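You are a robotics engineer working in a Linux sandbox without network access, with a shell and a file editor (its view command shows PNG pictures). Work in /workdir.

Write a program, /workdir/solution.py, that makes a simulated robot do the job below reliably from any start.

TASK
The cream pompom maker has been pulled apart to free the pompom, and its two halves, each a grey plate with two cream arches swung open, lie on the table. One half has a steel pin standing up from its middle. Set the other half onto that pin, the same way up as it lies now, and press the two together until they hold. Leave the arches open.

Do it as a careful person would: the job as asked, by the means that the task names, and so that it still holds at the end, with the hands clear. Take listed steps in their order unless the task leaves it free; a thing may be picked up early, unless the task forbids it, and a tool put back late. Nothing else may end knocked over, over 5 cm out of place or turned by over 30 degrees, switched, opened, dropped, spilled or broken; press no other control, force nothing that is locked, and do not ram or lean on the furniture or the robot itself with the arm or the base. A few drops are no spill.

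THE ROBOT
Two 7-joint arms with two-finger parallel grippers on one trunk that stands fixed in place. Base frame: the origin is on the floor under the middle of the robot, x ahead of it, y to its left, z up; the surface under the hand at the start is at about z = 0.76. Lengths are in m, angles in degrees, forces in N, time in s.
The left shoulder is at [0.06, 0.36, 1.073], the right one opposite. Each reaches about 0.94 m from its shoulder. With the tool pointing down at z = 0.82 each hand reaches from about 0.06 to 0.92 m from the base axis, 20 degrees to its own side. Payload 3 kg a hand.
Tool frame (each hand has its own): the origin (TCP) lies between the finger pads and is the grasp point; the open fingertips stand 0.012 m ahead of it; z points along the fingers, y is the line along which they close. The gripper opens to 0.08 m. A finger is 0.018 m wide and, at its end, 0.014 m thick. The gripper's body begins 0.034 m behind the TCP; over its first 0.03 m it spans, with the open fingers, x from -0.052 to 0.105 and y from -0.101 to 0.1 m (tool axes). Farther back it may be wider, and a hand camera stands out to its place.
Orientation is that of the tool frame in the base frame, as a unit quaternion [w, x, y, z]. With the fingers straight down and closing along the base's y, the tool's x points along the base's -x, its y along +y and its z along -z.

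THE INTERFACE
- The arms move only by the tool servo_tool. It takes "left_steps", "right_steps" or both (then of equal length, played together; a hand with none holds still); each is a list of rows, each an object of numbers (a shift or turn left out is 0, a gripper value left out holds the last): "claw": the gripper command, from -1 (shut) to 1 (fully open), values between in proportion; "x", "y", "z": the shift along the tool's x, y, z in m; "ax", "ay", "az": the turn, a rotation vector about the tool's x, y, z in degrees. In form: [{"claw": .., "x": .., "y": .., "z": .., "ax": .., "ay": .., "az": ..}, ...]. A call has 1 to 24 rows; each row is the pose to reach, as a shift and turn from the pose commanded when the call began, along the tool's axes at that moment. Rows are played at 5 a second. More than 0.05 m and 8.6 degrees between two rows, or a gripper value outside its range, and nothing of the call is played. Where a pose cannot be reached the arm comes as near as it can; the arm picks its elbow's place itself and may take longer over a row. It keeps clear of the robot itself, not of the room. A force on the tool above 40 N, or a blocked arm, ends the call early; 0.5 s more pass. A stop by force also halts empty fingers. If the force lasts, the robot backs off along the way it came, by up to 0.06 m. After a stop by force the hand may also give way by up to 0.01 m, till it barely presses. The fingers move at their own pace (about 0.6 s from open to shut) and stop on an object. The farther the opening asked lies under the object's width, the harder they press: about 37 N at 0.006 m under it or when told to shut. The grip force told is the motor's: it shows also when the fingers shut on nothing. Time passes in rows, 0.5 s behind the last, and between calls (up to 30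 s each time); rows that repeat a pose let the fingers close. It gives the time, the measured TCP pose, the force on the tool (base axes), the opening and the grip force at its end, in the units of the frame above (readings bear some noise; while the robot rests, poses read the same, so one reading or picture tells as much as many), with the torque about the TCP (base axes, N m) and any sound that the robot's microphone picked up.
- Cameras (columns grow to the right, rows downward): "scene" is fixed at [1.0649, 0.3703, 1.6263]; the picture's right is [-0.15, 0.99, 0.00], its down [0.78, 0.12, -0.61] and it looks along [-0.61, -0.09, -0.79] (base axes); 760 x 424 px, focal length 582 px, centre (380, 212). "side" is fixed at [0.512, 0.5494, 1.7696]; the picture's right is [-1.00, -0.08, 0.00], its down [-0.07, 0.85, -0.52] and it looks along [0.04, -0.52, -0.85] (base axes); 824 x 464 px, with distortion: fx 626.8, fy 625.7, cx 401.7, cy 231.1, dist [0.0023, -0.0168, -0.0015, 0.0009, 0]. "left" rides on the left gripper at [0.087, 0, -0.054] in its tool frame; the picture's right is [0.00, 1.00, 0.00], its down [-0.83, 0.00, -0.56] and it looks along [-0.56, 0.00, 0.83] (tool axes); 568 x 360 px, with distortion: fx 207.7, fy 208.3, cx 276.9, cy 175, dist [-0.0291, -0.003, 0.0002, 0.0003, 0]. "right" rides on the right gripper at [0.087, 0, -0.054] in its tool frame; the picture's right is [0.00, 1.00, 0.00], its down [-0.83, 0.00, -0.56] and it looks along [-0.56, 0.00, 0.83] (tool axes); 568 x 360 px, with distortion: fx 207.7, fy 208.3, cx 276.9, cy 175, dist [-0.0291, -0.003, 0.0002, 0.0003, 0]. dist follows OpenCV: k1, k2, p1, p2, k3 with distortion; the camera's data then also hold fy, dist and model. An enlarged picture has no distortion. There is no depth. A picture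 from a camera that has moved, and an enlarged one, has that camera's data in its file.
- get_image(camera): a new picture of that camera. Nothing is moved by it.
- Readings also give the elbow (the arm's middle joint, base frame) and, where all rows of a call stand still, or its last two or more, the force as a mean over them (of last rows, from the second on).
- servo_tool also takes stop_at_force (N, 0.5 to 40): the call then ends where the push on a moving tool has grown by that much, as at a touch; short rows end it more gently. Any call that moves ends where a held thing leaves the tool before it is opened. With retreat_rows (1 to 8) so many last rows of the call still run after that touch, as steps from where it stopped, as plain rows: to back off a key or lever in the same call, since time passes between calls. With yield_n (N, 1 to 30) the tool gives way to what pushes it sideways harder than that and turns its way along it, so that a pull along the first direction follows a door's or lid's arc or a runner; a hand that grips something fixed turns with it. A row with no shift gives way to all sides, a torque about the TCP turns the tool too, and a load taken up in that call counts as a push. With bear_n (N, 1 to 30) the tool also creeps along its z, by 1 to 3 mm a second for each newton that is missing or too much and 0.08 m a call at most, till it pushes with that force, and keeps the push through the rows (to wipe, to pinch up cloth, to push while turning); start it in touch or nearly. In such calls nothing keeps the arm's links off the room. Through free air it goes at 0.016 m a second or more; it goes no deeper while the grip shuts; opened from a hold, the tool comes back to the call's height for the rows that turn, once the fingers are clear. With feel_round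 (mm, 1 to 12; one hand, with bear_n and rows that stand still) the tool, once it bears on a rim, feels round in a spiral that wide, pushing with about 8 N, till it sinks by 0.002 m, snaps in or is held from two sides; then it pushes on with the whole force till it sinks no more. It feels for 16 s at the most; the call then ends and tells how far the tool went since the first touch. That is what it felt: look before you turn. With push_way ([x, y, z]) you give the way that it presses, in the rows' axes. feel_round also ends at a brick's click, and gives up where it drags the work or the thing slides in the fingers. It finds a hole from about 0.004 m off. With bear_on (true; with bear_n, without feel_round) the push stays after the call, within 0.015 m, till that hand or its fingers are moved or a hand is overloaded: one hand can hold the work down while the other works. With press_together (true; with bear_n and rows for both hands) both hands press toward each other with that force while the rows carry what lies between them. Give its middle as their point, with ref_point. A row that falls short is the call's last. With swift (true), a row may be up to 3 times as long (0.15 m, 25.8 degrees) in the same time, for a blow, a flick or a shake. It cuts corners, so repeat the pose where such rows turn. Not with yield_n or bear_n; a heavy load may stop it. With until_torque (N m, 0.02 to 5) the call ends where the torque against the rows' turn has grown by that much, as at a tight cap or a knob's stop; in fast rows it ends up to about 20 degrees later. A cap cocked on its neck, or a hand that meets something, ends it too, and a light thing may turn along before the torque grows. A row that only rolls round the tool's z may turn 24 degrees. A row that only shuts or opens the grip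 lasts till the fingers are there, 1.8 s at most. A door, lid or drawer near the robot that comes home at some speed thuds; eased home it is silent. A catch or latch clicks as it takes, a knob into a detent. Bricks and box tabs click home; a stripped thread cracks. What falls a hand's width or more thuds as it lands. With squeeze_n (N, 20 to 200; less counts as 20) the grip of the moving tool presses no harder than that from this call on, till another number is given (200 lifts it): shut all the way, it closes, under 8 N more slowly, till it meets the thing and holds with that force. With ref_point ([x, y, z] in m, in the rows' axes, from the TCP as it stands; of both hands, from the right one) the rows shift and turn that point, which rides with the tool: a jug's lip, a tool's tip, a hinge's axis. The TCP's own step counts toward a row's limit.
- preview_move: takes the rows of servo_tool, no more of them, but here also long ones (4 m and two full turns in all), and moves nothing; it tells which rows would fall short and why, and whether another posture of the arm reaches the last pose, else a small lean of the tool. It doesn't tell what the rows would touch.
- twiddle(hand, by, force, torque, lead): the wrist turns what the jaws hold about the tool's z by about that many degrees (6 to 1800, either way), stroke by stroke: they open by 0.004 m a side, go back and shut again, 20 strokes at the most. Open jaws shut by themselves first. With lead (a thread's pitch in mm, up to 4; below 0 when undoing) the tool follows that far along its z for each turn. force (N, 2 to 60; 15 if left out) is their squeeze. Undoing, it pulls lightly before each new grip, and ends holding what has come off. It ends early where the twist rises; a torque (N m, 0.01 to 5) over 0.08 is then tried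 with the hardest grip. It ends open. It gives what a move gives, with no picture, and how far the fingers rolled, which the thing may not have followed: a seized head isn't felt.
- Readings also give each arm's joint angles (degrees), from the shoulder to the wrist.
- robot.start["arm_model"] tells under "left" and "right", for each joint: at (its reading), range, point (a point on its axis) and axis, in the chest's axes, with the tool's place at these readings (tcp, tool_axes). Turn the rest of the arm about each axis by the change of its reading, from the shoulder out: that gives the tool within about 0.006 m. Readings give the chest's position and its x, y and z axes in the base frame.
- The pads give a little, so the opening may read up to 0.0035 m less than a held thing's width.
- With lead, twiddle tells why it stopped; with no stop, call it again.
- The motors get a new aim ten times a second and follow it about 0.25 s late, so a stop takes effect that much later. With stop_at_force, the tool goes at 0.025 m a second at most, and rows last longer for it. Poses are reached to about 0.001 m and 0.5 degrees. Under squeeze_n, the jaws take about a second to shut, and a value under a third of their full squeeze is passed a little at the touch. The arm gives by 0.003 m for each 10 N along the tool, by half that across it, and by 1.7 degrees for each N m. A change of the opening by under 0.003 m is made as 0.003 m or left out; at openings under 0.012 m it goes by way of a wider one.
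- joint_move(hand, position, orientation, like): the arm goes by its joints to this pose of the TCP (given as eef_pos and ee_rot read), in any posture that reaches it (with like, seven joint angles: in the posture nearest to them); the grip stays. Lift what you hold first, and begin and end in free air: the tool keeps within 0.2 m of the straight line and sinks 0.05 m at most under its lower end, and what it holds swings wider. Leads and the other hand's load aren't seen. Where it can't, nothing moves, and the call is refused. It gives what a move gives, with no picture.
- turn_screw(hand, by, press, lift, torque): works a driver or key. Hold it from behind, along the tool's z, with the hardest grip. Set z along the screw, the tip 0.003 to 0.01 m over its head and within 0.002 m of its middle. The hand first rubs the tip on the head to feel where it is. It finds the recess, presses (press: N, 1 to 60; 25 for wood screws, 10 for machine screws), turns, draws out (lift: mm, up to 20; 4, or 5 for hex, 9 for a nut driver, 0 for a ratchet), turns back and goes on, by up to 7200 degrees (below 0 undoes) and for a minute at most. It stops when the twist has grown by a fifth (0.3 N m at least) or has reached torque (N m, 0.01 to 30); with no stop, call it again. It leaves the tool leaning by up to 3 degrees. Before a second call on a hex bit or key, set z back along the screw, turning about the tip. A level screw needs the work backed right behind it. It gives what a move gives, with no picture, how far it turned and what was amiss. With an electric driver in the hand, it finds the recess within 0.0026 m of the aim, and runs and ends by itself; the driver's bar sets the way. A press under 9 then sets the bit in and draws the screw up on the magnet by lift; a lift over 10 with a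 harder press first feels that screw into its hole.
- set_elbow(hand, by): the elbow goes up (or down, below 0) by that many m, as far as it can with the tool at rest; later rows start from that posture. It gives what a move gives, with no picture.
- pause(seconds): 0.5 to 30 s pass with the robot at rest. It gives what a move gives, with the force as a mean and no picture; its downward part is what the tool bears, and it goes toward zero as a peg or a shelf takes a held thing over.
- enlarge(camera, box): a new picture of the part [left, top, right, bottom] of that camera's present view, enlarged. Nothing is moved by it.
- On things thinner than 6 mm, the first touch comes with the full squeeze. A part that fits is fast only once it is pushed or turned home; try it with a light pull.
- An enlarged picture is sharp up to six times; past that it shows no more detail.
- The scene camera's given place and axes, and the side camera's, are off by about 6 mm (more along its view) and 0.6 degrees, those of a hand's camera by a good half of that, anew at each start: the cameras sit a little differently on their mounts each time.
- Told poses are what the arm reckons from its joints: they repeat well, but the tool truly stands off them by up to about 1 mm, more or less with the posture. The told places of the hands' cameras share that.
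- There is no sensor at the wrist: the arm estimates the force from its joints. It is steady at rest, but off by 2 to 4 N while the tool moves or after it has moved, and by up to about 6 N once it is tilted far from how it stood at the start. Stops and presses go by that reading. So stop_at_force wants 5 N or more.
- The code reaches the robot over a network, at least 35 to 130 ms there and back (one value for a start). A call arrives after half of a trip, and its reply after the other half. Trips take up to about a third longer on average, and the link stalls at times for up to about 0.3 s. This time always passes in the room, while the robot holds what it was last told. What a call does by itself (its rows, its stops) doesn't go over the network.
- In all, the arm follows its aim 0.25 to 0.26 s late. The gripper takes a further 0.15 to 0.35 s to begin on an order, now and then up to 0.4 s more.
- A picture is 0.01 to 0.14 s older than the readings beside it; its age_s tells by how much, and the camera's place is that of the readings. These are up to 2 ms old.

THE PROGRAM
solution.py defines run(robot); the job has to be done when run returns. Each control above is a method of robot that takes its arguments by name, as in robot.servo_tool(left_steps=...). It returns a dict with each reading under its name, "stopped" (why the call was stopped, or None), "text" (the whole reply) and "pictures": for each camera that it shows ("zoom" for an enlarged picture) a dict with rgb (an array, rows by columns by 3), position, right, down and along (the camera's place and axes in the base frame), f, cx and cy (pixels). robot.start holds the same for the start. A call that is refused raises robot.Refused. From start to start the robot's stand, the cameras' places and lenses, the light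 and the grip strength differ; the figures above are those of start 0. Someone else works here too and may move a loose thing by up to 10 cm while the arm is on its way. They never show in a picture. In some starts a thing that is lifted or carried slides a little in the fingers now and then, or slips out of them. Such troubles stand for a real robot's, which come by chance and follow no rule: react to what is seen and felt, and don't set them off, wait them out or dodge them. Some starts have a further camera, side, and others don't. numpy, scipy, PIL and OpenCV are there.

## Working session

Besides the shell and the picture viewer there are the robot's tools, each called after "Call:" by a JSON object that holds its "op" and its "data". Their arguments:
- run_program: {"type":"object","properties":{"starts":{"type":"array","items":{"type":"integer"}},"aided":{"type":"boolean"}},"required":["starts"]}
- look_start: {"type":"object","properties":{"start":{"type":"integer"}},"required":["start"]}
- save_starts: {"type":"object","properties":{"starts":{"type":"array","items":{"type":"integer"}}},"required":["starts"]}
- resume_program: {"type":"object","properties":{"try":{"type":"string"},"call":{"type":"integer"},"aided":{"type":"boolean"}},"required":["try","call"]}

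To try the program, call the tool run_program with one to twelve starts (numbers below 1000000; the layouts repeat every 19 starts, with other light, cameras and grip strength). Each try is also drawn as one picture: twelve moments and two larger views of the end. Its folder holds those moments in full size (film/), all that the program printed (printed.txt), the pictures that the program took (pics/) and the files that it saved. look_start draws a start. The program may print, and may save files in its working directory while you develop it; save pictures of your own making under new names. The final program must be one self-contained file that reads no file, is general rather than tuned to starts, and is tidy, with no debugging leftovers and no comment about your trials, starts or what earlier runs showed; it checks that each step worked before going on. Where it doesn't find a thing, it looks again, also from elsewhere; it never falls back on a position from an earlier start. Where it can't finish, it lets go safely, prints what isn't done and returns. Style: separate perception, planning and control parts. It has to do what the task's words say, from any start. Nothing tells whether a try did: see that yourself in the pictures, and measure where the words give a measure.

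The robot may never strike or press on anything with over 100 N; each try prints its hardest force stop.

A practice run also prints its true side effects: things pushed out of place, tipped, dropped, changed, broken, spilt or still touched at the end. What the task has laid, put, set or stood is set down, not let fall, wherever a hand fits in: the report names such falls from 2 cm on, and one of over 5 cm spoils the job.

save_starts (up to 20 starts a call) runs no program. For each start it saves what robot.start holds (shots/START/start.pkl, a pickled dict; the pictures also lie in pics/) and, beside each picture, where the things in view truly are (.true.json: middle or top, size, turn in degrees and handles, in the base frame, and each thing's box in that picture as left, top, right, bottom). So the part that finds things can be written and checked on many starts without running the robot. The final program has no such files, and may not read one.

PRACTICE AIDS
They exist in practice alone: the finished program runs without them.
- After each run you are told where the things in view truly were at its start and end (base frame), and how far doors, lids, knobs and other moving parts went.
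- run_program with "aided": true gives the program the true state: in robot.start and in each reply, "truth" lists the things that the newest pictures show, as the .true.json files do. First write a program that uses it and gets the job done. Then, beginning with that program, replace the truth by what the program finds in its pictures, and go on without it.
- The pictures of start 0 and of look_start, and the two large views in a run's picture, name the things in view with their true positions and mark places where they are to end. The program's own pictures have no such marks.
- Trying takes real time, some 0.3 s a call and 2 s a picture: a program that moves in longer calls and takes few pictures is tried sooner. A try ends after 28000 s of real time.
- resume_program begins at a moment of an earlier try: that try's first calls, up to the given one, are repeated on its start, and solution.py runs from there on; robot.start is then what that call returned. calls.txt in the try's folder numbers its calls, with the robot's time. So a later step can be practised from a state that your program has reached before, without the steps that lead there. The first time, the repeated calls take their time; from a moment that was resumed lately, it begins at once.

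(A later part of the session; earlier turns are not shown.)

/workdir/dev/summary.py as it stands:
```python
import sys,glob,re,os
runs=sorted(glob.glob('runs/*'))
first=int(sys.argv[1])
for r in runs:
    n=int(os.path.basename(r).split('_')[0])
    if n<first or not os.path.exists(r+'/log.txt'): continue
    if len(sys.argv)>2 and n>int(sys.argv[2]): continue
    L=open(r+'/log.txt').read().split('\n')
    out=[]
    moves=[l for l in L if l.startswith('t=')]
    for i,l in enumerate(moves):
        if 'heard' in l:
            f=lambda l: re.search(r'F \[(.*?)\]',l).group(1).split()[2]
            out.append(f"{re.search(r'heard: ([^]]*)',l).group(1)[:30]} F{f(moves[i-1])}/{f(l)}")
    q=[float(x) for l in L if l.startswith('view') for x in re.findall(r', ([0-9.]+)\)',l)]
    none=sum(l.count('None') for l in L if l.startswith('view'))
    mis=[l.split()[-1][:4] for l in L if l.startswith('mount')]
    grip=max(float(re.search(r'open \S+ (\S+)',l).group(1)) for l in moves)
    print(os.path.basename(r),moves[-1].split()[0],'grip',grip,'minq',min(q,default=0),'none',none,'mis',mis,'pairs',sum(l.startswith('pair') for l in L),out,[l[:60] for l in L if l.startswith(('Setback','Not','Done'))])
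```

```bash
cd /workdir; python3 dev/summary.py 13; for s in 1 5; do echo; sed -n '/^plan/,$p' runs/014_start$s/log.txt | grep -v ^view | cut -c1-170; done
```

```text
013_start0 t=76.2 grip 35.8 minq 0.71 none 0 mis ['2.83'] pairs 6 ["snap' F20.4/21.8"] ['Done: the halves are pressed together and hold.']
014_start1 t=76.4 grip 40.4 minq 0.87 none 0 mis ['2.48'] pairs 6 ["snap' F17.6/18.6"] ['Done: the halves are pressed together and hold.']
014_start2 t=76.4 grip 33.4 minq 0.87 none 0 mis ['3.19'] pairs 6 ["snap' F21.1/22.5"] ['Done: the halves are pressed together and hold.']
014_start3 t=74.0 grip 43.0 minq 0.87 none 0 mis ['3.21'] pairs 6 ["snap' F14.6/16.4"] ['Done: the halves are pressed together and hold.']
014_start4 t=73.6 grip 47.4 minq 0.88 none 0 mis ['2.58'] pairs 6 ["snap' F20.5/23."] ['Done: the halves are pressed together and hold.']
014_start5 t=78.2 grip 37.3 minq 0.89 none 0 mis ['2.28'] pairs 6 ["snap' F21.1/22.4"] ['Done: the halves are pressed together and hold.']
014_start6 t=80.5 grip 48.8 minq 0.77 none 0 mis ['2.90'] pairs 6 ["snap' F25.5/29.2"] ['Done: the halves are pressed together and hold.']

plan 0.16171498612288485 [ 0.2 -0.2 -1. ] -225.2794944926056
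t=36.3 l pos [650.6 -89.1 851.8] err [-0.1 -0.1 -0.2] [ 0.2 -0.1 -0.2] F [-0.4  1.1 -0.8] open 0.0801 0.0  
t=38.1 l pos [650.6 -88.9 851.6] err [-0.1  0.1 -0.4] [ 0.1 -0.  -0.1] F [-0.3  0.4 -1.1] open 0.0621 0.1  
t=41.2 l pos [650.3 -89.  801.5] err [-0.4  0.  -0.4] [ 0.2 -0.1 -0.2] F [ 0.2 -0.5 -0.6] open 0.0621 0.0  
t=43.2 l pos [650.8 -88.5 776.4] err [ 0.3  0.4 -0.5] [ 0.4 -0.2 -0.3] F [ 0.5  0.5 -1.5] open 0.0621 0.0  
t=45.5 l pos [651.  -88.3 776.6] err [ 0.5  0.6 -0.3] [-0.   0.2  0.1] F [ 0.7 -0.1 -0.2] open 0.0462 39.9  
seat 0.15140651860322052 180
t=47.7 l pos [650.1 -88.5 849. ] err [-0.4  0.4 -0.4] [-0.   0.2  0.1] F [ 0.1  0.4 -2.4] open 0.0462 40.4  
t=52.4 l pos [772.3 115.2 849. ] err [-0.  -0.  -0.1] [ 0.1  0.  -0.3] F [-0.1  0.6 -2.8] open 0.0462 40.0  
pair [ 0.1  0.6 84.3] slant [-0.6 -1.9] [-0. -0.] twist -2.9 grip [0.1 0.2 2.6] low [772.9 115.1 762.2]
t=54.6 l pos [772.4 114.4 813.8] err [ 0.2 -0.3 -0.1] [ 0.2 -0.   0.2] F [ 1.   1.4 -1.5] open 0.0456 38.0  
pair [ 0.1  0.1 48.8] slant [-0.7 -2.1] [-0. -0.] twist -6.1 grip [ 0.2 -0.2  2.7] low [772.8 115.  762.5]
t=55.9 l pos [772.4 114.3 807.5] err [ 0.2 -0.4  0.9] [-0.2 -0.1  0. ] F [ 0.1  0.7 -1.9] open 0.0456 38.2  
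pair [ 0.3  0.1 42.5] slant [0.  0.4] [ 0. -0.] twist -6.3 grip [ 0.5 -0.2  3. ] low [772.8 115.1 762.2]
t=57.5 l pos [772.2 115.3 796.9] err [0.3 0.7 0. ] [0.2 0.  0.1] F [ 0.3  1.4 -1.7] open 0.0456 38.2  
pair [ 0.3 -0.2 31.9] slant [ 0.  -0.4] [-0.  0.] twist -5.9 grip [0. 0. 3.] low [772.4 115.9 762.1]
t=59.2 l pos [772.8 114.5 795.3] err [ 0.9 -0.1  3.4] [ 0.2 -0.2  0.1] F [0.1 2.  4.1] open 0.0456 38.1  
t=60.6 l pos [772.7 114.8 795.3] err [ 1.4 -0.6  5.4] [-0.1 -0.3  0. ] F [0.1 0.4 7.1] open 0.0456 38.4  
t=62.1 l pos [772.8 115.  795.2] err [ 2.  -0.9  7.3] [-0.2 -0.4  0. ] F [0.1 0.6 8.6] open 0.0456 38.1  
t=63.5 l pos [772.3 115.1 795.3] err [ 2.1 -1.1  9.4] [-0.1 -0.5  0. ] F [ 1.   0.5 11.7] open 0.0456 37.8  
t=64.9 l pos [772.6 115.3 795.2] err [ 2.5 -1.1 11.3] [-0.1 -0.5  0. ] F [ 0.   0.4 14.7] open 0.0456 37.8  
t=66.4 l pos [772.7 115.  795.2] err [ 3.  -1.4 13.3] [-0.2 -0.6  0.1] F [-0.1  0.5 17.6] open 0.0456 37.7  
t=67.8 l pos [772.5 114.7 794.4] err [ 3.3 -2.  14.5] [-0.1 -0.7  0.1] F [-0.1  1.2 18.6] open 0.0456 37.8  ['heard: snap']
t=69.2 l pos [772.2 114.5 794.6] err [ 0.3 -0.1  0.7] [ 0.2 -0.2  0.1] F [1.1 0.5 0.9] open 0.0456 38.2  
snapped True
pair [-0.1 -0.5 29.2] slant [ 0.1 -0.1] [-0. -0.] twist -6.2 grip [ 0.3 -0.2  2.7] low [772.7 115.7 762.9]
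t=70.8 l pos [771.6 114.9 799.6] err [-0.3  0.3 -0.3] [ 0.2 -0.1 -0. ] F [-0.2  1.6 -2.6] open 0.0456 38.1  
pair [ 0.  -0.5 29.1] slant [ 0.3 -0.1] [-0. -0.] twist -6.3 grip [-0.1 -0.4  2.8] low [771.8 116.  767.7]
t=72.3 l pos [772.2 114.6 794.4] err [0.3 0.  0.5] [ 0.2 -0.2  0.1] F [0.7 1.7 0.3] open 0.0456 37.8  
t=74.1 l pos [772.3 114.7 793.6] err [ 0.4  0.1 -0.3] [ 0.2 -0.2  0.1] F [ 0.1  1.4 -1.8] open 0.0576 0.1  
t=76.4 l pos [772.  115.  868.7] err [ 0.1  0.4 -0.2] [ 0.2 -0.2  0.1] F [ 0.7  1.8 -2. ] open 0.0576 0.1  
Done: the halves are pressed together and hold.

plan 0.30844966635064724 [ 0.2 -0.2 -1. ] -225.0294125955046
t=35.6 l pos [699.7 -88.9 851.5] err [-0.2 -0.1 -0.4] [0.  0.1 0. ] F [-0.7  0.1 -0.7] open 0.0801 0.0  
t=37.2 l pos [699.8 -88.7 851.6] err [-0.1  0.1 -0.3] [0.  0.1 0. ] F [-0.8 -0.1 -0.6] open 0.0621 0.1  
t=40.2 l pos [699.9 -88.7 801.4] err [ 0.3  0.3 -0.3] [ 0.1 -0.  -0. ] F [-1.7  1.2 -1.5] open 0.0621 0.0  
t=42.2 l pos [699.5 -88.7 776.6] err [-0.2  0.1 -0. ] [ 0.2 -0.  -0.1] F [-0.5 -0.5  1.4] open 0.0621 0.1  
t=44.6 l pos [699.5 -88.7 776.4] err [-0.2  0.1 -0.2] [ 0.2 -0.  -0.1] F [-0.3 -0.3  1.6] open 0.0453 36.3  
seat 0.33363761479968024 180
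t=46.8 l pos [699.9 -87.8 849.3] err [0.2 1.  0.2] [ 0.2 -0.  -0.1] F [ 0.2 -0.2  0.7] open 0.0453 35.3  
t=51.4 l pos [821.6 113.9 848. ] err [-0.   0.1 -0.9] [ 0.2 -0.1  0. ] F [ 0.5 -0.6  1.3] open 0.0456 36.7  
pair [ 2.1  2.1 83.9] slant [-3.5 -7.1] [-0.  0.] twist 6.4 grip [ 3.2 -0.2  3.1] low [822.1 114.8 762. ]
t=54.1 l pos [819.6 112.8 814. ] err [-0.1  0.6 -0.5] [-0.  -0.3  0.3] F [1.6 0.  1. ] open 0.0456 36.8  
pair [-0.3  0.6 49.4] slant [-0.3  0.2] [-0. -0.] twist 6.7 grip [ 3.4 -0.1  3. ] low [822.5 115.  762.1]
t=55.4 l pos [819.6 111.6 807. ] err [-0.4  0.1  0.4] [-0.2  0.1 -0.1] F [3.  1.3 0.1] open 0.0456 37.1  
pair [ 0.3 -0.2 42. ] slant [0.2 0.3] [-0. -0.] twist 7.9 grip [ 4.  -0.4  3.2] low [822.2 115.1 762.3]
t=56.9 l pos [819.4 111.7 797.5] err [-0.3  0.   0.1] [-0.1 -0.  -0.1] F [-0.8  0.1 -0.1] open 0.0456 36.5  
pair [-0.1 -0.3 33. ] slant [-0.1 -0.2] [ 0. -0.] twist 7.8 grip [ 4.1 -0.5  2.9] low [822.4 115.5 762.2]
t=58.6 l pos [820.3 111.7 795.2] err [0.6 0.  2.8] [-0.2 -0.3 -0.1] F [0.6 0.8 3.1] open 0.0456 36.8  
t=60.0 l pos [819.9 111.7 795.2] err [1.1 0.  4.8] [-0.2 -0.3 -0.3] F [0.3 0.6 6.3] open 0.0456 37.2  
t=61.4 l pos [819.8 111.6 795.1] err [ 1.5 -0.1  6.7] [-0.3 -0.4 -0.3] F [2.  0.6 9. ] open 0.0456 37.3  
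t=62.8 l pos [819.8 111.4 795.1] err [ 1.9 -0.4  8.7] [-0.3 -0.5 -0.2] F [ 1.3  1.4 11.7] open 0.0456 37.0  
t=64.2 l pos [819.8 111.2 795. ] err [ 2.3 -0.9 10.6] [-0.4 -0.5 -0.3] F [ 1.8  0.8 14.2] open 0.0456 36.4  
t=65.6 l pos [820.2 111.4 795. ] err [ 3.1 -1.2 12.6] [-0.2 -0.6 -0.3] F [ 0.2  0.1 17.1] open 0.0456 37.0  
t=67.0 l pos [820.  111.6 794.9] err [ 3.7 -1.3 14.5] [-0.3 -0.7 -0.1] F [ 1.5  0.3 19.6] open 0.0456 37.3  
t=68.4 l pos [820.1 111.6 794.8] err [ 4.4 -1.4 16.4] [-0.3 -0.8 -0.2] F [ 1.   0.5 21.1] open 0.0456 37.2  
t=69.8 l pos [819.7 111.9 793.7] err [ 4.7 -1.2 17.3] [-0.3 -0.8 -0.2] F [ 4.4 -1.2 22.4] open 0.0456 37.0  ['heard: snap']
t=71.4 l pos [820.  111.9 794. ] err [ 0.3  0.2 -0.4] [-0.1 -0.1 -0.1] F [1.3 1.2 1.7] open 0.0456 36.8  
snapped True
pair [-0.1 -0.3 29. ] slant [0.1 0.3] [ 0. -0.] twist 7.8 grip [ 3.9 -0.1  2.7] low [823.1 115.3 762.9]
t=72.9 l pos [819.6 111.8 800.3] err [-0.1  0.1 -0.1] [-0.1 -0.  -0.1] F [ 0.3  0.3 -1.1] open 0.0456 37.0  
pair [-0.  -0.3 28.9] slant [0.3 0.4] [0. 0.] twist 8.2 grip [ 4.1 -0.5  2.9] low [822.4 115.6 769.1]
t=74.4 l pos [819.8 111.9 794.2] err [ 0.1  0.2 -0.2] [-0.1 -0.  -0.1] F [ 0.  -0.1  0.8] open 0.0456 36.4  
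t=76.0 l pos [819.7 111.9 794.2] err [ 0.   0.2 -0.2] [-0.1 -0.  -0.1] F [ 0.  -0.2  0.7] open 0.0576 0.0  
t=78.2 l pos [819.7 111.8 869.7] err [0.  0.1 0.3] [-0.1 -0.  -0.1] F [ 1.1 -0.3  0.7] open 0.0576 0.0  
Done: the halves are pressed together and hold.
```

Call:
{"op": "run_program", "data": {"starts": [7,8,9,10,11,12,13,14,15,16,17,18]}}

```text
start 7: the program ran to its end; ended at 75 s after 51 calls; force stops 0; side effects: none; picture: runs/015_start7/film.png
truly, at the start (base frame, m): pompom maker half middle [0.65, 0.41, 0.785], turned -78.0 degrees; red first upper arch middle [0.644, 0.405, 0.782], turned to 0.0 degrees (shut 0.0, open 180.0); red second upper arch middle [0.656, 0.415, 0.782], turned to -0.0 degrees (shut 0.0, open 180.0); red first lower arch middle [0.644, 0.405, 0.771], turned to 0.0 degrees (shut 0.0, open 180.0); red second lower arch middle [0.656, 0.415, 0.771], turned to -0.0 degrees (shut 0.0, open 180.0); pompom maker middle [0.65, 0.41, 0.768], turned -78.0 degrees; pompom tie middle [0.769, 0.355, 0.764]; cream second lower arch middle [0.689, 0.11, 0.772], turned to 168.0 degrees (shut 0.0, open 180.0); pompom middle [0.796, 0.402, 0.78]; pompom maker middle [0.772, 0.114, 0.768], turned 1.0 degrees; pompom middle [0.759, 0.048, 0.786]; loose yarn middle [0.757, -0.371, 0.773]; cream first upper arch middle [0.655, -0.173, 0.765], turned to 172.0 degrees (shut 0.0, open 180.0); pompom maker half middle [0.665, 0.555, 0.785], turned -98.0 degrees; orange first upper arch middle [0.649, 0.554, 0.781], turned to 0.0 degrees (shut 0.0, open 180.0); orange first lower arch middle [0.649, 0.554, 0.772], turned to 0.0 degrees (shut 0.0, open 180.0)
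truly, at the end (base frame, m): pompom maker half middle [0.772, 0.115, 0.785], turned 1.0 degrees; pompom middle [0.759, 0.048, 0.786]; pompom maker middle [0.772, 0.115, 0.768], turned 1.0 degrees; cream second upper arch middle [0.689, 0.111, 0.781], turned to 168.0 degrees (shut 0.0, open 180.0); cream first upper arch middle [0.855, 0.122, 0.781], turned to 172.0 degrees (shut 0.0, open 180.0); cream second lower arch middle [0.689, 0.111, 0.772], turned to 168.0 degrees (shut 0.0, open 180.0); cream first lower arch middle [0.855, 0.122, 0.772], turned to 172.0 degrees (shut 0.0, open 180.0); long pompom tie middle [0.809, 0.044, 0.765]; short pompom tie middle [0.805, 0.044, 0.763]; pompom hanging loop middle [0.775, -0.001, 0.765]; pompom tie middle [0.769, 0.355, 0.764]; cereal bowl middle [1.02, 0.04, 0.794], turned -90.0 degrees; pompom middle [0.796, 0.402, 0.78]; index card middle [0.625, -0.505, 0.761], turned -87.0 degrees; pompom maker half middle [0.65, 0.41, 0.785], turned -78.0 degrees; red first upper arch middle [0.644, 0.405, 0.782], turned to 0.0 degrees (shut 0.0, open 180.0)
truly, parts that move: red first upper arch turns from 0 (shut) to 180 (open) degrees: 0 at the start, 0 to 0 on the way, 0 at the end; red second upper arch turns from 0 (shut) to 180 (open) degrees: -0 at the start, -0 to -0 on the way, -0 at the end; red first lower arch turns from 0 (shut) to 180 (open) degrees: 0 at the start, 0 to 0 on the way, 0 at the end; red second lower arch turns from 0 (shut) to 180 (open) degrees: -0 at the start, -0 to -0 on the way, -0 at the end; cream second lower arch turns from 0 (shut) to 180 (open) degrees: 168 at the start, 168 to 168 on the way, 168 at the end; cream first upper arch turns from 0 (shut) to 180 (open) degrees: 172 at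 the start, 172 to 172 on the way, 172 at the end; orange first upper arch turns from 0 (shut) to 180 (open) degrees: 0 at the start, 0 to 0 on the way, 0 at the end; orange first lower arch turns from 0 (shut) to 180 (open) degrees: 0 at the start, 0 to 0 on the way, 0 at the end
Done: the halves are pressed together and hold.

start 8: the program ran to its end; ended at 79 s after 55 calls; force stops 0; side effects: none; picture: runs/015_start8/film.png
truly, at the start (base frame, m): pompom maker half middle [0.7, 0.41, 0.785], turned -78.0 degrees; red first upper arch middle [0.694, 0.405, 0.782], turned to 0.0 degrees (shut 0.0, open 180.0); red second upper arch middle [0.706, 0.415, 0.782], turned to -0.0 degrees (shut 0.0, open 180.0); red first lower arch middle [0.694, 0.405, 0.771], turned to 0.0 degrees (shut 0.0, open 180.0); red second lower arch middle [0.706, 0.415, 0.771], turned to -0.0 degrees (shut 0.0, open 180.0); cream first upper arch middle [0.705, -0.173, 0.765], turned to 172.0 degrees (shut 0.0, open 180.0); pompom maker middle [0.7, 0.41, 0.768], turned -78.0 degrees; yarn snippet middle [0.77, 0.35, 0.761], turned 4.0 degrees; pompom maker half middle [0.7, -0.09, 0.768], turned -90.0 degrees; pompom tie middle [0.819, 0.355, 0.764]; cream second lower arch middle [0.739, 0.11, 0.772], turned to 168.0 degrees (shut 0.0, open 180.0); loose yarn middle [0.807, -0.371, 0.773]; pompom middle [0.846, 0.402, 0.78]; pompom maker half middle [0.715, 0.555, 0.785], turned -98.0 degrees; orange first upper arch middle [0.699, 0.554, 0.781], turned to 0.0 degrees (shut 0.0, open 180.0); index card middle [0.675, -0.505, 0.761], turned -87.0 degrees
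truly, at the end (base frame, m): pompom maker half middle [0.822, 0.115, 0.785], turned 1.0 degrees; pompom middle [0.809, 0.048, 0.786]; pompom maker middle [0.822, 0.115, 0.768], turned 1.0 degrees; cream second upper arch middle [0.739, 0.111, 0.781], turned to 168.0 degrees (shut 0.0, open 180.0); cream first upper arch middle [0.905, 0.122, 0.781], turned to 172.0 degrees (shut 0.0, open 180.0); cream second lower arch middle [0.739, 0.111, 0.772], turned to 168.0 degrees (shut 0.0, open 180.0); cream first lower arch middle [0.905, 0.121, 0.772], turned to 172.0 degrees (shut 0.0, open 180.0); long pompom tie middle [0.859, 0.044, 0.765]; short pompom tie middle [0.855, 0.044, 0.763]; yarn snippet middle [0.858, 0.198, 0.761], turned -98.0 degrees; pompom hanging loop middle [0.825, -0.001, 0.765]; pompom tie middle [0.819, 0.355, 0.764]; yarn snippet middle [0.77, 0.35, 0.761], turned 4.0 degrees; cereal bowl middle [1.07, 0.04, 0.794], turned -90.0 degrees; pompom middle [0.846, 0.402, 0.78]; pompom maker half middle [0.7, 0.41, 0.785], turned -78.0 degrees
truly, parts that move: red first upper arch turns from 0 (shut) to 180 (open) degrees: 0 at the start, 0 to 0 on the way, 0 at the end; red second upper arch turns from 0 (shut) to 180 (open) degrees: -0 at the start, -0 to -0 on the way, -0 at the end; red first lower arch turns from 0 (shut) to 180 (open) degrees: 0 at the start, 0 to 0 on the way, 0 at the end; red second lower arch turns from 0 (shut) to 180 (open) degrees: -0 at the start, -0 to -0 on the way, -0 at the end; cream first upper arch turns from 0 (shut) to 180 (open) degrees: 172 at the start, 172 to 172 on the way, 172 at the end; cream second lower arch turns from 0 (shut) to 180 (open) degrees: 168 at the start, 168 to 168 on the way,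 168 at the end; orange first upper arch turns from 0 (shut) to 180 (open) degrees: 0 at the start, 0 to 0 on the way, 0 at the end; orange first lower arch turns from 0 (shut) to 180 (open) degrees: 0 at the start, 0 to 0 on the way, 0 at the end
Done: the halves are pressed together and hold.

start 9: the program ran to its end; ended at 79 s after 51 calls; force stops 0; side effects: none; picture: runs/015_start9/film.png
truly, at the start (base frame, m): cream first upper arch middle [0.605, -0.123, 0.765], turned to 172.0 degrees (shut 0.0, open 180.0); loose yarn middle [0.707, -0.321, 0.773]; pompom maker half middle [0.6, -0.04, 0.768], turned -90.0 degrees; pompom maker half middle [0.6, 0.46, 0.785], turned -78.0 degrees; red first upper arch middle [0.594, 0.455, 0.782], turned to 0.0 degrees (shut 0.0, open 180.0); red second upper arch middle [0.606, 0.465, 0.782], turned to -0.0 degrees (shut 0.0, open 180.0); red first lower arch middle [0.594, 0.455, 0.771], turned to 0.0 degrees (shut 0.0, open 180.0); red second lower arch middle [0.606, 0.465, 0.771], turned to -0.0 degrees (shut 0.0, open 180.0); cream second lower arch middle [0.639, 0.16, 0.772], turned to 168.0 degrees (shut 0.0, open 180.0); index card middle [0.575, -0.455, 0.761], turned -87.0 degrees; pompom tie middle [0.719, 0.405, 0.764]; rubber stamp middle [0.68, -0.495, 0.798], turned -84.0 degrees; cream second upper arch middle [0.597, 0.043, 0.765], turned to 168.0 degrees (shut 0.0, open 180.0); yarn winder spindle middle [0.775, -0.485, 0.83], turned to 0.0 degrees (shut 0.0, open 360.0); pompom maker middle [0.722, 0.164, 0.768], turned 1.0 degrees; pompom middle [0.746, 0.452, 0.78]
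truly, at the end (base frame, m): pompom maker half middle [0.722, 0.163, 0.785], turned 1.0 degrees; pompom middle [0.709, 0.098, 0.786]; pompom maker middle [0.722, 0.163, 0.768], turned 1.0 degrees; cream first upper arch middle [0.805, 0.17, 0.781], turned to 172.0 degrees (shut 0.0, open 180.0); cream second upper arch middle [0.639, 0.16, 0.781], turned to 168.0 degrees (shut 0.0, open 180.0); cream first lower arch middle [0.805, 0.17, 0.772], turned to 172.0 degrees (shut 0.0, open 180.0); cream second lower arch middle [0.639, 0.159, 0.772], turned to 168.0 degrees (shut 0.0, open 180.0); long pompom tie middle [0.759, 0.094, 0.765]; short pompom tie middle [0.755, 0.094, 0.763]; yarn snippet middle [0.758, 0.248, 0.761], turned -98.0 degrees; pompom hanging loop middle [0.725, 0.049, 0.765]; pompom tie middle [0.719, 0.405, 0.764]; yarn snippet middle [0.67, 0.4, 0.761], turned 4.0 degrees; cereal bowl middle [0.97, 0.09, 0.794], turned -90.0 degrees; index card middle [0.575, -0.455, 0.761], turned -87.0 degrees; pompom middle [0.746, 0.452, 0.78]
truly, parts that move: cream first upper arch turns from 0 (shut) to 180 (open) degrees: 172 at the start, 172 to 172 on the way, 172 at the end; red first upper arch turns from 0 (shut) to 180 (open) degrees: 0 at the start, 0 to 0 on the way, 0 at the end; red second upper arch turns from 0 (shut) to 180 (open) degrees: -0 at the start, -0 to -0 on the way, -0 at the end; red first lower arch turns from 0 (shut) to 180 (open) degrees: 0 at the start, 0 to 0 on the way, 0 at the end; red second lower arch turns from 0 (shut) to 180 (open) degrees: -0 at the start, -0 to -0 on the way, -0 at the end; cream second lower arch turns from 0 (shut) to 180 (open) degrees: 168 at the start, 168 to 168 on the way, 168 at the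 end; cream second upper arch turns from 0 (shut) to 180 (open) degrees: 168 at the start, 168 to 168 on the way, 168 at the end; yarn winder spindle turns from 0 (shut) to 360 (open) degrees: 0 at the start, 0 to 0 on the way, 0 at the end
Done: the halves are pressed together and hold.

start 10: the program ran to its end; ended at 75 s after 52 calls; force stops 0; side effects: none; picture: runs/015_start10/film.png
truly, at the start (base frame, m): cream first upper arch middle [0.655, -0.173, 0.765], turned to 172.0 degrees (shut 0.0, open 180.0); cream second lower arch middle [0.689, 0.11, 0.772], turned to 168.0 degrees (shut 0.0, open 180.0); pompom maker half middle [0.65, -0.09, 0.768], turned -90.0 degrees; pompom maker half middle [0.65, 0.41, 0.785], turned -78.0 degrees; red first upper arch middle [0.644, 0.405, 0.782], turned to 0.0 degrees (shut 0.0, open 180.0); red first lower arch middle [0.644, 0.405, 0.771], turned to 0.0 degrees (shut 0.0, open 180.0); red second upper arch middle [0.656, 0.415, 0.782], turned to -0.0 degrees (shut 0.0, open 180.0); cream second upper arch middle [0.647, -0.007, 0.765], turned to 168.0 degrees (shut 0.0, open 180.0); red second lower arch middle [0.656, 0.415, 0.771], turned to -0.0 degrees (shut 0.0, open 180.0); pompom maker middle [0.65, 0.41, 0.768], turned -78.0 degrees; pompom middle [0.759, 0.048, 0.786]; pompom maker middle [0.772, 0.114, 0.768], turned 1.0 degrees; loose yarn middle [0.757, -0.371, 0.773]; pompom tie middle [0.769, 0.355, 0.764]; short pompom tie middle [0.805, 0.044, 0.763]; pompom hanging loop middle [0.775, -0.001, 0.765]
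truly, at the end (base frame, m): pompom maker half middle [0.772, 0.114, 0.785], turned 1.0 degrees; pompom middle [0.759, 0.048, 0.786]; pompom maker middle [0.772, 0.114, 0.768], turned 1.0 degrees; cream second upper arch middle [0.689, 0.11, 0.781], turned to 168.0 degrees (shut 0.0, open 180.0); cream first upper arch middle [0.855, 0.121, 0.781], turned to 172.0 degrees (shut 0.0, open 180.0); cream second lower arch middle [0.689, 0.11, 0.772], turned to 168.0 degrees (shut 0.0, open 180.0); cream first lower arch middle [0.855, 0.121, 0.772], turned to 172.0 degrees (shut 0.0, open 180.0); long pompom tie middle [0.809, 0.044, 0.765]; short pompom tie middle [0.805, 0.044, 0.763]; yarn snippet middle [0.808, 0.198, 0.761], turned -98.0 degrees; pompom hanging loop middle [0.775, -0.001, 0.765]; pompom tie middle [0.769, 0.355, 0.764]; cereal bowl middle [1.02, 0.04, 0.794], turned -90.0 degrees; pompom middle [0.796, 0.402, 0.78]; index card middle [0.625, -0.505, 0.761], turned -87.0 degrees; pompom maker half middle [0.65, 0.41, 0.785], turned -78.0 degrees
truly, parts that move: cream first upper arch turns from 0 (shut) to 180 (open) degrees: 172 at the start, 172 to 172 on the way, 172 at the end; cream second lower arch turns from 0 (shut) to 180 (open) degrees: 168 at the start, 168 to 168 on the way, 168 at the end; red first upper arch turns from 0 (shut) to 180 (open) degrees: 0 at the start, 0 to 0 on the way, 0 at the end; red first lower arch turns from 0 (shut) to 180 (open) degrees: 0 at the start, 0 to 0 on the way, 0 at the end; red second upper arch turns from 0 (shut) to 180 (open) degrees: -0 at the start, -0 to -0 on the way, -0 at the end; cream second upper arch turns from 0 (shut) to 180 (open) degrees: 168 at the start, 168 to 168 on the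 way, 168 at the end; red second lower arch turns from 0 (shut) to 180 (open) degrees: -0 at the start, -0 to -0 on the way, -0 at the end; cream first lower arch turns from 0 (shut) to 180 (open) degrees: 172 at the start, 172 to 172 on the way, 172 at the end
Done: the halves are pressed together and hold.

start 11: the program ran to its end; ended at 505 s after 260 calls; force stops 1, the hardest at 40 N; side effects: maker cream was pushed out of place; picture: runs/015_start11/film.png
truly, at the start (base frame, m): cream first upper arch middle [0.705, -0.173, 0.765], turned to 172.0 degrees (shut 0.0, open 180.0); pompom maker half middle [0.7, -0.09, 0.768], turned -90.0 degrees; cream second upper arch middle [0.697, -0.007, 0.765], turned to 168.0 degrees (shut 0.0, open 180.0); loose yarn middle [0.807, -0.371, 0.773]; index card middle [0.675, -0.505, 0.761], turned -87.0 degrees; pompom maker half middle [0.7, 0.41, 0.785], turned -78.0 degrees; red first upper arch middle [0.694, 0.405, 0.782], turned to 0.0 degrees (shut 0.0, open 180.0); red first lower arch middle [0.694, 0.405, 0.771], turned to 0.0 degrees (shut 0.0, open 180.0); pompom hanging loop middle [0.825, -0.001, 0.765]; red second upper arch middle [0.706, 0.415, 0.782], turned to -0.0 degrees (shut 0.0, open 180.0); cream second lower arch middle [0.739, 0.11, 0.772], turned to 168.0 degrees (shut 0.0, open 180.0); red second lower arch middle [0.706, 0.415, 0.771], turned to -0.0 degrees (shut 0.0, open 180.0); pompom middle [0.809, 0.048, 0.786]; rubber stamp middle [0.78, -0.545, 0.798], turned -84.0 degrees; short pompom tie middle [0.855, 0.044, 0.763]; long pompom tie middle [0.859, 0.044, 0.765]
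truly, at the end (base frame, m): index card middle [0.675, -0.505, 0.761], turned -87.0 degrees; ink pad middle [0.715, -0.65, 0.768], turned -90.0 degrees; pompom maker half middle [0.703, -0.092, 0.785], turned -90.0 degrees; cream second upper arch middle [0.699, -0.008, 0.781], turned to 168.0 degrees (shut 0.0, open 180.0); cream first upper arch middle [0.708, -0.174, 0.781], turned to 172.0 degrees (shut 0.0, open 180.0); cream second lower arch middle [0.7, -0.008, 0.772], turned to 168.1 degrees (shut 0.0, open 180.0); rubber stamp middle [0.78, -0.545, 0.798], turned -84.0 degrees; cream first lower arch middle [0.707, -0.175, 0.772], turned to 171.9 degrees (shut 0.0, open 180.0); pompom maker middle [0.703, -0.092, 0.768], turned -90.0 degrees
truly, parts that move: cream first upper arch turns from 0 (shut) to 180 (open) degrees: 172 at the start, 172 to 172 on the way, 172 at the end; cream second upper arch turns from 0 (shut) to 180 (open) degrees: 168 at the start, 168 to 168 on the way, 168 at the end; red first upper arch turns from 0 (shut) to 180 (open) degrees: 0 at the start, 0 to 0 on the way, 0 at the end; red first lower arch turns from 0 (shut) to 180 (open) degrees: 0 at the start, 0 to 0 on the way, 0 at the end; red second upper arch turns from 0 (shut) to 180 (open) degrees: -0 at the start, -0 to -0 on the way, -0 at the end; cream second lower arch turns from 0 (shut) to 180 (open) degrees: 168 at the start, 168 to 168.1 on the way, 168.1 at the end; red second lower arch turns from 0 (shut) to 180 (open) degrees: -0 at the start, -0 to -0 on the way, -0 at the end; cream first lower arch turns from 0 (shut) to 180 (open) degrees: 172 at the start, 171.9 to 172 on the way, 171.9 at the end
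Setback: the halves do not hold together.
Setback: both halves were not found.
Setback: the left arm was stopped: stopped in row 4 (left hand): the force on the tool passed its limit at 40 N (the readings are from after the stop); the commanded pose is now the measured one.
Setback: both halves were not found.
Setback: both halves were not found.
Setback: both halves were not found.
Not done: the halves are not joined.

start 12: the program ran to its end; ended at 80 s after 51 calls; force stops 0; side effects: none; picture: runs/015_start12/film.png
truly, at the start (base frame, m): cream first upper arch middle [0.605, -0.123, 0.765], turned to 172.0 degrees (shut 0.0, open 180.0); pompom maker half middle [0.6, -0.04, 0.768], turned -90.0 degrees; cream second upper arch middle [0.597, 0.043, 0.765], turned to 168.0 degrees (shut 0.0, open 180.0); cream second lower arch middle [0.639, 0.16, 0.772], turned to 168.0 degrees (shut 0.0, open 180.0); loose yarn middle [0.707, -0.321, 0.773]; pompom middle [0.709, 0.098, 0.786]; pompom maker half middle [0.6, 0.46, 0.785], turned -78.0 degrees; red first upper arch middle [0.594, 0.455, 0.782], turned to 0.0 degrees (shut 0.0, open 180.0); pompom hanging loop middle [0.725, 0.049, 0.765]; pompom maker middle [0.722, 0.164, 0.768], turned 1.0 degrees; red first lower arch middle [0.594, 0.455, 0.771], turned to 0.0 degrees (shut 0.0, open 180.0); red second upper arch middle [0.606, 0.465, 0.782], turned to -0.0 degrees (shut 0.0, open 180.0); red second lower arch middle [0.606, 0.465, 0.771], turned to -0.0 degrees (shut 0.0, open 180.0); pompom maker middle [0.6, 0.46, 0.768], turned -78.0 degrees; index card middle [0.575, -0.455, 0.761], turned -87.0 degrees; short pompom tie middle [0.755, 0.094, 0.763]
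truly, at the end (base frame, m): pompom maker half middle [0.722, 0.165, 0.785], turned -179.0 degrees; pompom middle [0.709, 0.098, 0.786]; pompom maker middle [0.722, 0.165, 0.768], turned 1.0 degrees; cream second upper arch middle [0.805, 0.169, 0.781], turned to 168.0 degrees (shut 0.0, open 180.0); cream first upper arch middle [0.639, 0.158, 0.781], turned to 172.0 degrees (shut 0.0, open 180.0); cream first lower arch middle [0.805, 0.171, 0.772], turned to 172.0 degrees (shut 0.0, open 180.0); cream second lower arch middle [0.639, 0.161, 0.772], turned to 168.0 degrees (shut 0.0, open 180.0); long pompom tie middle [0.759, 0.094, 0.765]; short pompom tie middle [0.755, 0.094, 0.763]; yarn snippet middle [0.758, 0.248, 0.761], turned -98.0 degrees; pompom hanging loop middle [0.725, 0.049, 0.765]; pompom tie middle [0.719, 0.405, 0.764]; yarn snippet middle [0.67, 0.4, 0.761], turned 4.0 degrees; cereal bowl middle [0.97, 0.09, 0.794], turned -90.0 degrees; index card middle [0.575, -0.455, 0.761], turned -87.0 degrees; pompom middle [0.746, 0.452, 0.78]
truly, parts that move: cream first upper arch turns from 0 (shut) to 180 (open) degrees: 172 at the start, 172 to 172 on the way, 172 at the end; cream second upper arch turns from 0 (shut) to 180 (open) degrees: 168 at the start, 168 to 168 on the way, 168 at the end; cream second lower arch turns from 0 (shut) to 180 (open) degrees: 168 at the start, 168 to 168 on the way, 168 at the end; red first upper arch turns from 0 (shut) to 180 (open) degrees: 0 at the start, 0 to 0 on the way, 0 at the end; red first lower arch turns from 0 (shut) to 180 (open) degrees: 0 at the start, 0 to 0 on the way, 0 at the end; red second upper arch turns from 0 (shut) to 180 (open) degrees: -0 at the start, -0 to -0 on the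 way, -0 at the end; red second lower arch turns from 0 (shut) to 180 (open) degrees: -0 at the start, -0 to -0 on the way, -0 at the end; yarn winder spindle turns from 0 (shut) to 360 (open) degrees: 0 at the start, 0 to 0 on the way, 0 at the end
Done: the halves are pressed together and hold.

start 13: the program ran to its end; ended at 74 s after 52 calls; force stops 0; side effects: none; picture: runs/015_start13/film.png
truly, at the start (base frame, m): pompom maker half middle [0.65, 0.41, 0.785], turned -78.0 degrees; red first upper arch middle [0.644, 0.405, 0.782], turned to 0.0 degrees (shut 0.0, open 180.0); cream second lower arch middle [0.689, 0.11, 0.772], turned to 168.0 degrees (shut 0.0, open 180.0); red first lower arch middle [0.644, 0.405, 0.771], turned to 0.0 degrees (shut 0.0, open 180.0); red second upper arch middle [0.656, 0.415, 0.782], turned to -0.0 degrees (shut 0.0, open 180.0); red second lower arch middle [0.656, 0.415, 0.771], turned to -0.0 degrees (shut 0.0, open 180.0); pompom maker middle [0.65, 0.41, 0.768], turned -78.0 degrees; cream first upper arch middle [0.655, -0.173, 0.765], turned to 172.0 degrees (shut 0.0, open 180.0); pompom tie middle [0.769, 0.355, 0.764]; pompom maker middle [0.772, 0.114, 0.768], turned 1.0 degrees; pompom maker half middle [0.65, -0.09, 0.768], turned -90.0 degrees; pompom middle [0.759, 0.048, 0.786]; pompom middle [0.796, 0.402, 0.78]; cream second upper arch middle [0.647, -0.007, 0.765], turned to 168.0 degrees (shut 0.0, open 180.0); loose yarn middle [0.757, -0.371, 0.773]; yarn snippet middle [0.75, 0.46, 0.761], turned -90.0 degrees
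truly, at the end (base frame, m): pompom maker half middle [0.772, 0.115, 0.785], turned 1.0 degrees; pompom middle [0.759, 0.048, 0.786]; pompom maker middle [0.772, 0.115, 0.768], turned 1.0 degrees; cream second upper arch middle [0.689, 0.111, 0.781], turned to 168.0 degrees (shut 0.0, open 180.0); cream first upper arch middle [0.855, 0.122, 0.781], turned to 172.0 degrees (shut 0.0, open 180.0); cream second lower arch middle [0.689, 0.111, 0.772], turned to 168.0 degrees (shut 0.0, open 180.0); cream first lower arch middle [0.855, 0.122, 0.772], turned to 172.0 degrees (shut 0.0, open 180.0); long pompom tie middle [0.809, 0.044, 0.765]; short pompom tie middle [0.805, 0.044, 0.763]; yarn snippet middle [0.808, 0.198, 0.761], turned -98.0 degrees; pompom hanging loop middle [0.775, -0.001, 0.765]; pompom tie middle [0.769, 0.355, 0.764]; cereal bowl middle [1.02, 0.04, 0.794], turned -90.0 degrees; pompom middle [0.796, 0.402, 0.78]; index card middle [0.625, -0.505, 0.761], turned -87.0 degrees; pompom maker half middle [0.65, 0.41, 0.785], turned -78.0 degrees
truly, parts that move: red first upper arch turns from 0 (shut) to 180 (open) degrees: 0 at the start, 0 to 0 on the way, 0 at the end; cream second lower arch turns from 0 (shut) to 180 (open) degrees: 168 at the start, 168 to 168 on the way, 168 at the end; red first lower arch turns from 0 (shut) to 180 (open) degrees: 0 at the start, 0 to 0 on the way, 0 at the end; red second upper arch turns from 0 (shut) to 180 (open) degrees: -0 at the start, -0 to -0 on the way, -0 at the end; red second lower arch turns from 0 (shut) to 180 (open) degrees: -0 at the start, -0 to -0 on the way, -0 at the end; cream first upper arch turns from 0 (shut) to 180 (open) degrees: 172 at the start, 172 to 172 on the way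, 172 at the end; cream second upper arch turns from 0 (shut) to 180 (open) degrees: 168 at the start, 168 to 168 on the way, 168 at the end; cream first lower arch turns from 0 (shut) to 180 (open) degrees: 172 at the start, 172 to 172 on the way, 172 at the end
Done: the halves are pressed together and hold.

start 14: the program ran to its end; ended at 76 s after 53 calls; force stops 0; side effects: none; picture: runs/015_start14/film.png
truly, at the start (base frame, m): cream first upper arch middle [0.705, -0.173, 0.765], turned to 172.0 degrees (shut 0.0, open 180.0); pompom maker half middle [0.7, -0.09, 0.768], turned -90.0 degrees; cream second upper arch middle [0.697, -0.007, 0.765], turned to 168.0 degrees (shut 0.0, open 180.0); cream second lower arch middle [0.739, 0.11, 0.772], turned to 168.0 degrees (shut 0.0, open 180.0); red first upper arch middle [0.694, 0.405, 0.782], turned to 0.0 degrees (shut 0.0, open 180.0); pompom maker half middle [0.7, 0.41, 0.785], turned -78.0 degrees; red first lower arch middle [0.694, 0.405, 0.771], turned to 0.0 degrees (shut 0.0, open 180.0); red second upper arch middle [0.706, 0.415, 0.782], turned to -0.0 degrees (shut 0.0, open 180.0); pompom maker middle [0.7, 0.41, 0.768], turned -78.0 degrees; red second lower arch middle [0.706, 0.415, 0.771], turned to -0.0 degrees (shut 0.0, open 180.0); index card middle [0.675, -0.505, 0.761], turned -87.0 degrees; loose yarn middle [0.807, -0.371, 0.773]; pompom middle [0.809, 0.048, 0.786]; pompom maker middle [0.822, 0.114, 0.768], turned 1.0 degrees; pompom tie middle [0.818, 0.355, 0.764]
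truly, at the end (base frame, m): pompom maker half middle [0.822, 0.114, 0.785], turned -4.0 degrees; pompom middle [0.809, 0.048, 0.786]; pompom maker middle [0.822, 0.114, 0.768], turned 0.0 degrees; cream first upper arch middle [0.905, 0.113, 0.781], turned to 171.9 degrees (shut 0.0, open 180.0); cream second upper arch middle [0.739, 0.118, 0.781], turned to 167.9 degrees (shut 0.0, open 180.0); cream first lower arch middle [0.905, 0.12, 0.772], turned to 172.0 degrees (shut 0.0, open 180.0); cream second lower arch middle [0.739, 0.111, 0.772], turned to 168.0 degrees (shut 0.0, open 180.0); long pompom tie middle [0.859, 0.044, 0.765]; short pompom tie middle [0.855, 0.044, 0.763]; yarn snippet middle [0.858, 0.198, 0.761], turned -98.0 degrees; pompom hanging loop middle [0.825, -0.001, 0.765]; pompom tie middle [0.818, 0.355, 0.764]; yarn snippet middle [0.77, 0.35, 0.761], turned 4.0 degrees; cereal bowl middle [1.07, 0.04, 0.794], turned -90.0 degrees; pompom middle [0.846, 0.402, 0.78]; pompom maker half middle [0.7, 0.41, 0.785], turned -78.0 degrees
truly, parts that move: cream first upper arch turns from 0 (shut) to 180 (open) degrees: 172 at the start, 171.9 to 172 on the way, 171.9 at the end; cream second upper arch turns from 0 (shut) to 180 (open) degrees: 168 at the start, 167.9 to 168 on the way, 167.9 at the end; cream second lower arch turns from 0 (shut) to 180 (open) degrees: 168 at the start, 168 to 168 on the way, 168 at the end; red first upper arch turns from 0 (shut) to 180 (open) degrees: 0 at the start, 0 to 0 on the way, 0 at the end; red first lower arch turns from 0 (shut) to 180 (open) degrees: 0 at the start, 0 to 0 on the way, 0 at the end; red second upper arch turns from 0 (shut) to 180 (open) degrees: -0 at the start, -0 to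 -0 on the way, -0 at the end; red second lower arch turns from 0 (shut) to 180 (open) degrees: -0 at the start, -0 to -0 on the way, -0 at the end; cream first lower arch turns from 0 (shut) to 180 (open) degrees: 172 at the start, 172 to 172 on the way, 172 at the end
Done: the halves are pressed together and hold.

start 15: the program ran to its end; ended at 75 s after 53 calls; force stops 0; side effects: none; picture: runs/015_start15/film.png
truly, at the start (base frame, m): cream second lower arch middle [0.689, 0.11, 0.772], turned to 168.0 degrees (shut 0.0, open 180.0); cream second upper arch middle [0.647, -0.007, 0.765], turned to 168.0 degrees (shut 0.0, open 180.0); cream first upper arch middle [0.655, -0.173, 0.765], turned to 172.0 degrees (shut 0.0, open 180.0); pompom maker half middle [0.65, -0.09, 0.768], turned -90.0 degrees; pompom maker half middle [0.65, 0.41, 0.785], turned -78.0 degrees; red first upper arch middle [0.644, 0.405, 0.782], turned to 0.0 degrees (shut 0.0, open 180.0); pompom middle [0.759, 0.048, 0.786]; red first lower arch middle [0.644, 0.405, 0.771], turned to 0.0 degrees (shut 0.0, open 180.0); red second upper arch middle [0.656, 0.415, 0.782], turned to -0.0 degrees (shut 0.0, open 180.0); pompom maker middle [0.772, 0.114, 0.768], turned 1.0 degrees; red second lower arch middle [0.656, 0.415, 0.771], turned to -0.0 degrees (shut 0.0, open 180.0); pompom maker middle [0.65, 0.41, 0.768], turned -78.0 degrees; pompom tie middle [0.769, 0.355, 0.764]; pompom hanging loop middle [0.775, -0.001, 0.765]; short pompom tie middle [0.805, 0.044, 0.763]; long pompom tie middle [0.809, 0.044, 0.765]
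truly, at the end (base frame, m): pompom maker half middle [0.771, 0.114, 0.785], turned 1.0 degrees; pompom middle [0.759, 0.048, 0.786]; pompom maker middle [0.771, 0.114, 0.768], turned 1.0 degrees; cream second upper arch middle [0.688, 0.11, 0.781], turned to 168.0 degrees (shut 0.0, open 180.0); cream first upper arch middle [0.854, 0.121, 0.781], turned to 172.0 degrees (shut 0.0, open 180.0); cream second lower arch middle [0.688, 0.111, 0.772], turned to 168.0 degrees (shut 0.0, open 180.0); cream first lower arch middle [0.854, 0.121, 0.772], turned to 172.0 degrees (shut 0.0, open 180.0); long pompom tie middle [0.809, 0.044, 0.765]; short pompom tie middle [0.805, 0.044, 0.763]; yarn snippet middle [0.808, 0.198, 0.761], turned -98.0 degrees; pompom hanging loop middle [0.775, -0.001, 0.765]; pompom tie middle [0.769, 0.355, 0.764]; yarn snippet middle [0.72, 0.35, 0.761], turned 4.0 degrees; cereal bowl middle [1.02, 0.04, 0.794], turned -90.0 degrees; pompom middle [0.796, 0.402, 0.78]; index card middle [0.625, -0.505, 0.761], turned -87.0 degrees
truly, parts that move: cream second lower arch turns from 0 (shut) to 180 (open) degrees: 168 at the start, 168 to 168 on the way, 168 at the end; cream second upper arch turns from 0 (shut) to 180 (open) degrees: 168 at the start, 168 to 168 on the way, 168 at the end; cream first upper arch turns from 0 (shut) to 180 (open) degrees: 172 at the start, 172 to 172 on the way, 172 at the end; red first upper arch turns from 0 (shut) to 180 (open) degrees: 0 at the start, 0 to 0 on the way, 0 at the end; red first lower arch turns from 0 (shut) to 180 (open) degrees: 0 at the start, 0 to 0 on the way, 0 at the end; red second upper arch turns from 0 (shut) to 180 (open) degrees: -0 at the start, -0 to -0 on the way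, -0 at the end; red second lower arch turns from 0 (shut) to 180 (open) degrees: -0 at the start, -0 to -0 on the way, -0 at the end; cream first lower arch turns from 0 (shut) to 180 (open) degrees: 172 at the start, 172 to 172 on the way, 172 at the end
Done: the halves are pressed together and hold.

start 16: the program ran to its end; ended at 76 s after 52 calls; force stops 0; side effects: none; picture: runs/015_start16/film.png
truly, at the start (base frame, m): cream first upper arch middle [0.705, -0.173, 0.765], turned to 172.0 degrees (shut 0.0, open 180.0); pompom maker half middle [0.7, -0.09, 0.768], turned -90.0 degrees; pompom maker half middle [0.7, 0.41, 0.785], turned -78.0 degrees; red first upper arch middle [0.694, 0.405, 0.782], turned to 0.0 degrees (shut 0.0, open 180.0); red second upper arch middle [0.706, 0.415, 0.782], turned to -0.0 degrees (shut 0.0, open 180.0); red first lower arch middle [0.694, 0.405, 0.771], turned to 0.0 degrees (shut 0.0, open 180.0); red second lower arch middle [0.706, 0.415, 0.771], turned to -0.0 degrees (shut 0.0, open 180.0); pompom maker middle [0.7, 0.41, 0.768], turned -78.0 degrees; cream second lower arch middle [0.739, 0.11, 0.772], turned to 168.0 degrees (shut 0.0, open 180.0); cream second upper arch middle [0.697, -0.007, 0.765], turned to 168.0 degrees (shut 0.0, open 180.0); pompom tie middle [0.818, 0.355, 0.764]; pompom middle [0.846, 0.402, 0.78]; pompom maker middle [0.822, 0.114, 0.768], turned 1.0 degrees; pompom middle [0.809, 0.048, 0.786]; loose yarn middle [0.807, -0.371, 0.773]; pompom maker half middle [0.715, 0.555, 0.785], turned -98.0 degrees
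truly, at the end (base frame, m): pompom maker half middle [0.821, 0.115, 0.785], turned 1.0 degrees; pompom middle [0.809, 0.048, 0.786]; pompom maker middle [0.821, 0.115, 0.768], turned 1.0 degrees; cream second upper arch middle [0.738, 0.111, 0.781], turned to 168.0 degrees (shut 0.0, open 180.0); cream first upper arch middle [0.904, 0.121, 0.781], turned to 172.0 degrees (shut 0.0, open 180.0); cream second lower arch middle [0.738, 0.111, 0.772], turned to 168.0 degrees (shut 0.0, open 180.0); cream first lower arch middle [0.904, 0.122, 0.772], turned to 172.0 degrees (shut 0.0, open 180.0); long pompom tie middle [0.859, 0.044, 0.765]; short pompom tie middle [0.855, 0.044, 0.763]; yarn snippet middle [0.858, 0.198, 0.761], turned -98.0 degrees; pompom hanging loop middle [0.825, -0.001, 0.765]; pompom tie middle [0.818, 0.355, 0.764]; yarn snippet middle [0.77, 0.35, 0.761], turned 4.0 degrees; cereal bowl middle [1.07, 0.04, 0.794], turned -90.0 degrees; pompom middle [0.846, 0.402, 0.78]; pompom middle [0.959, 0.411, 0.792]
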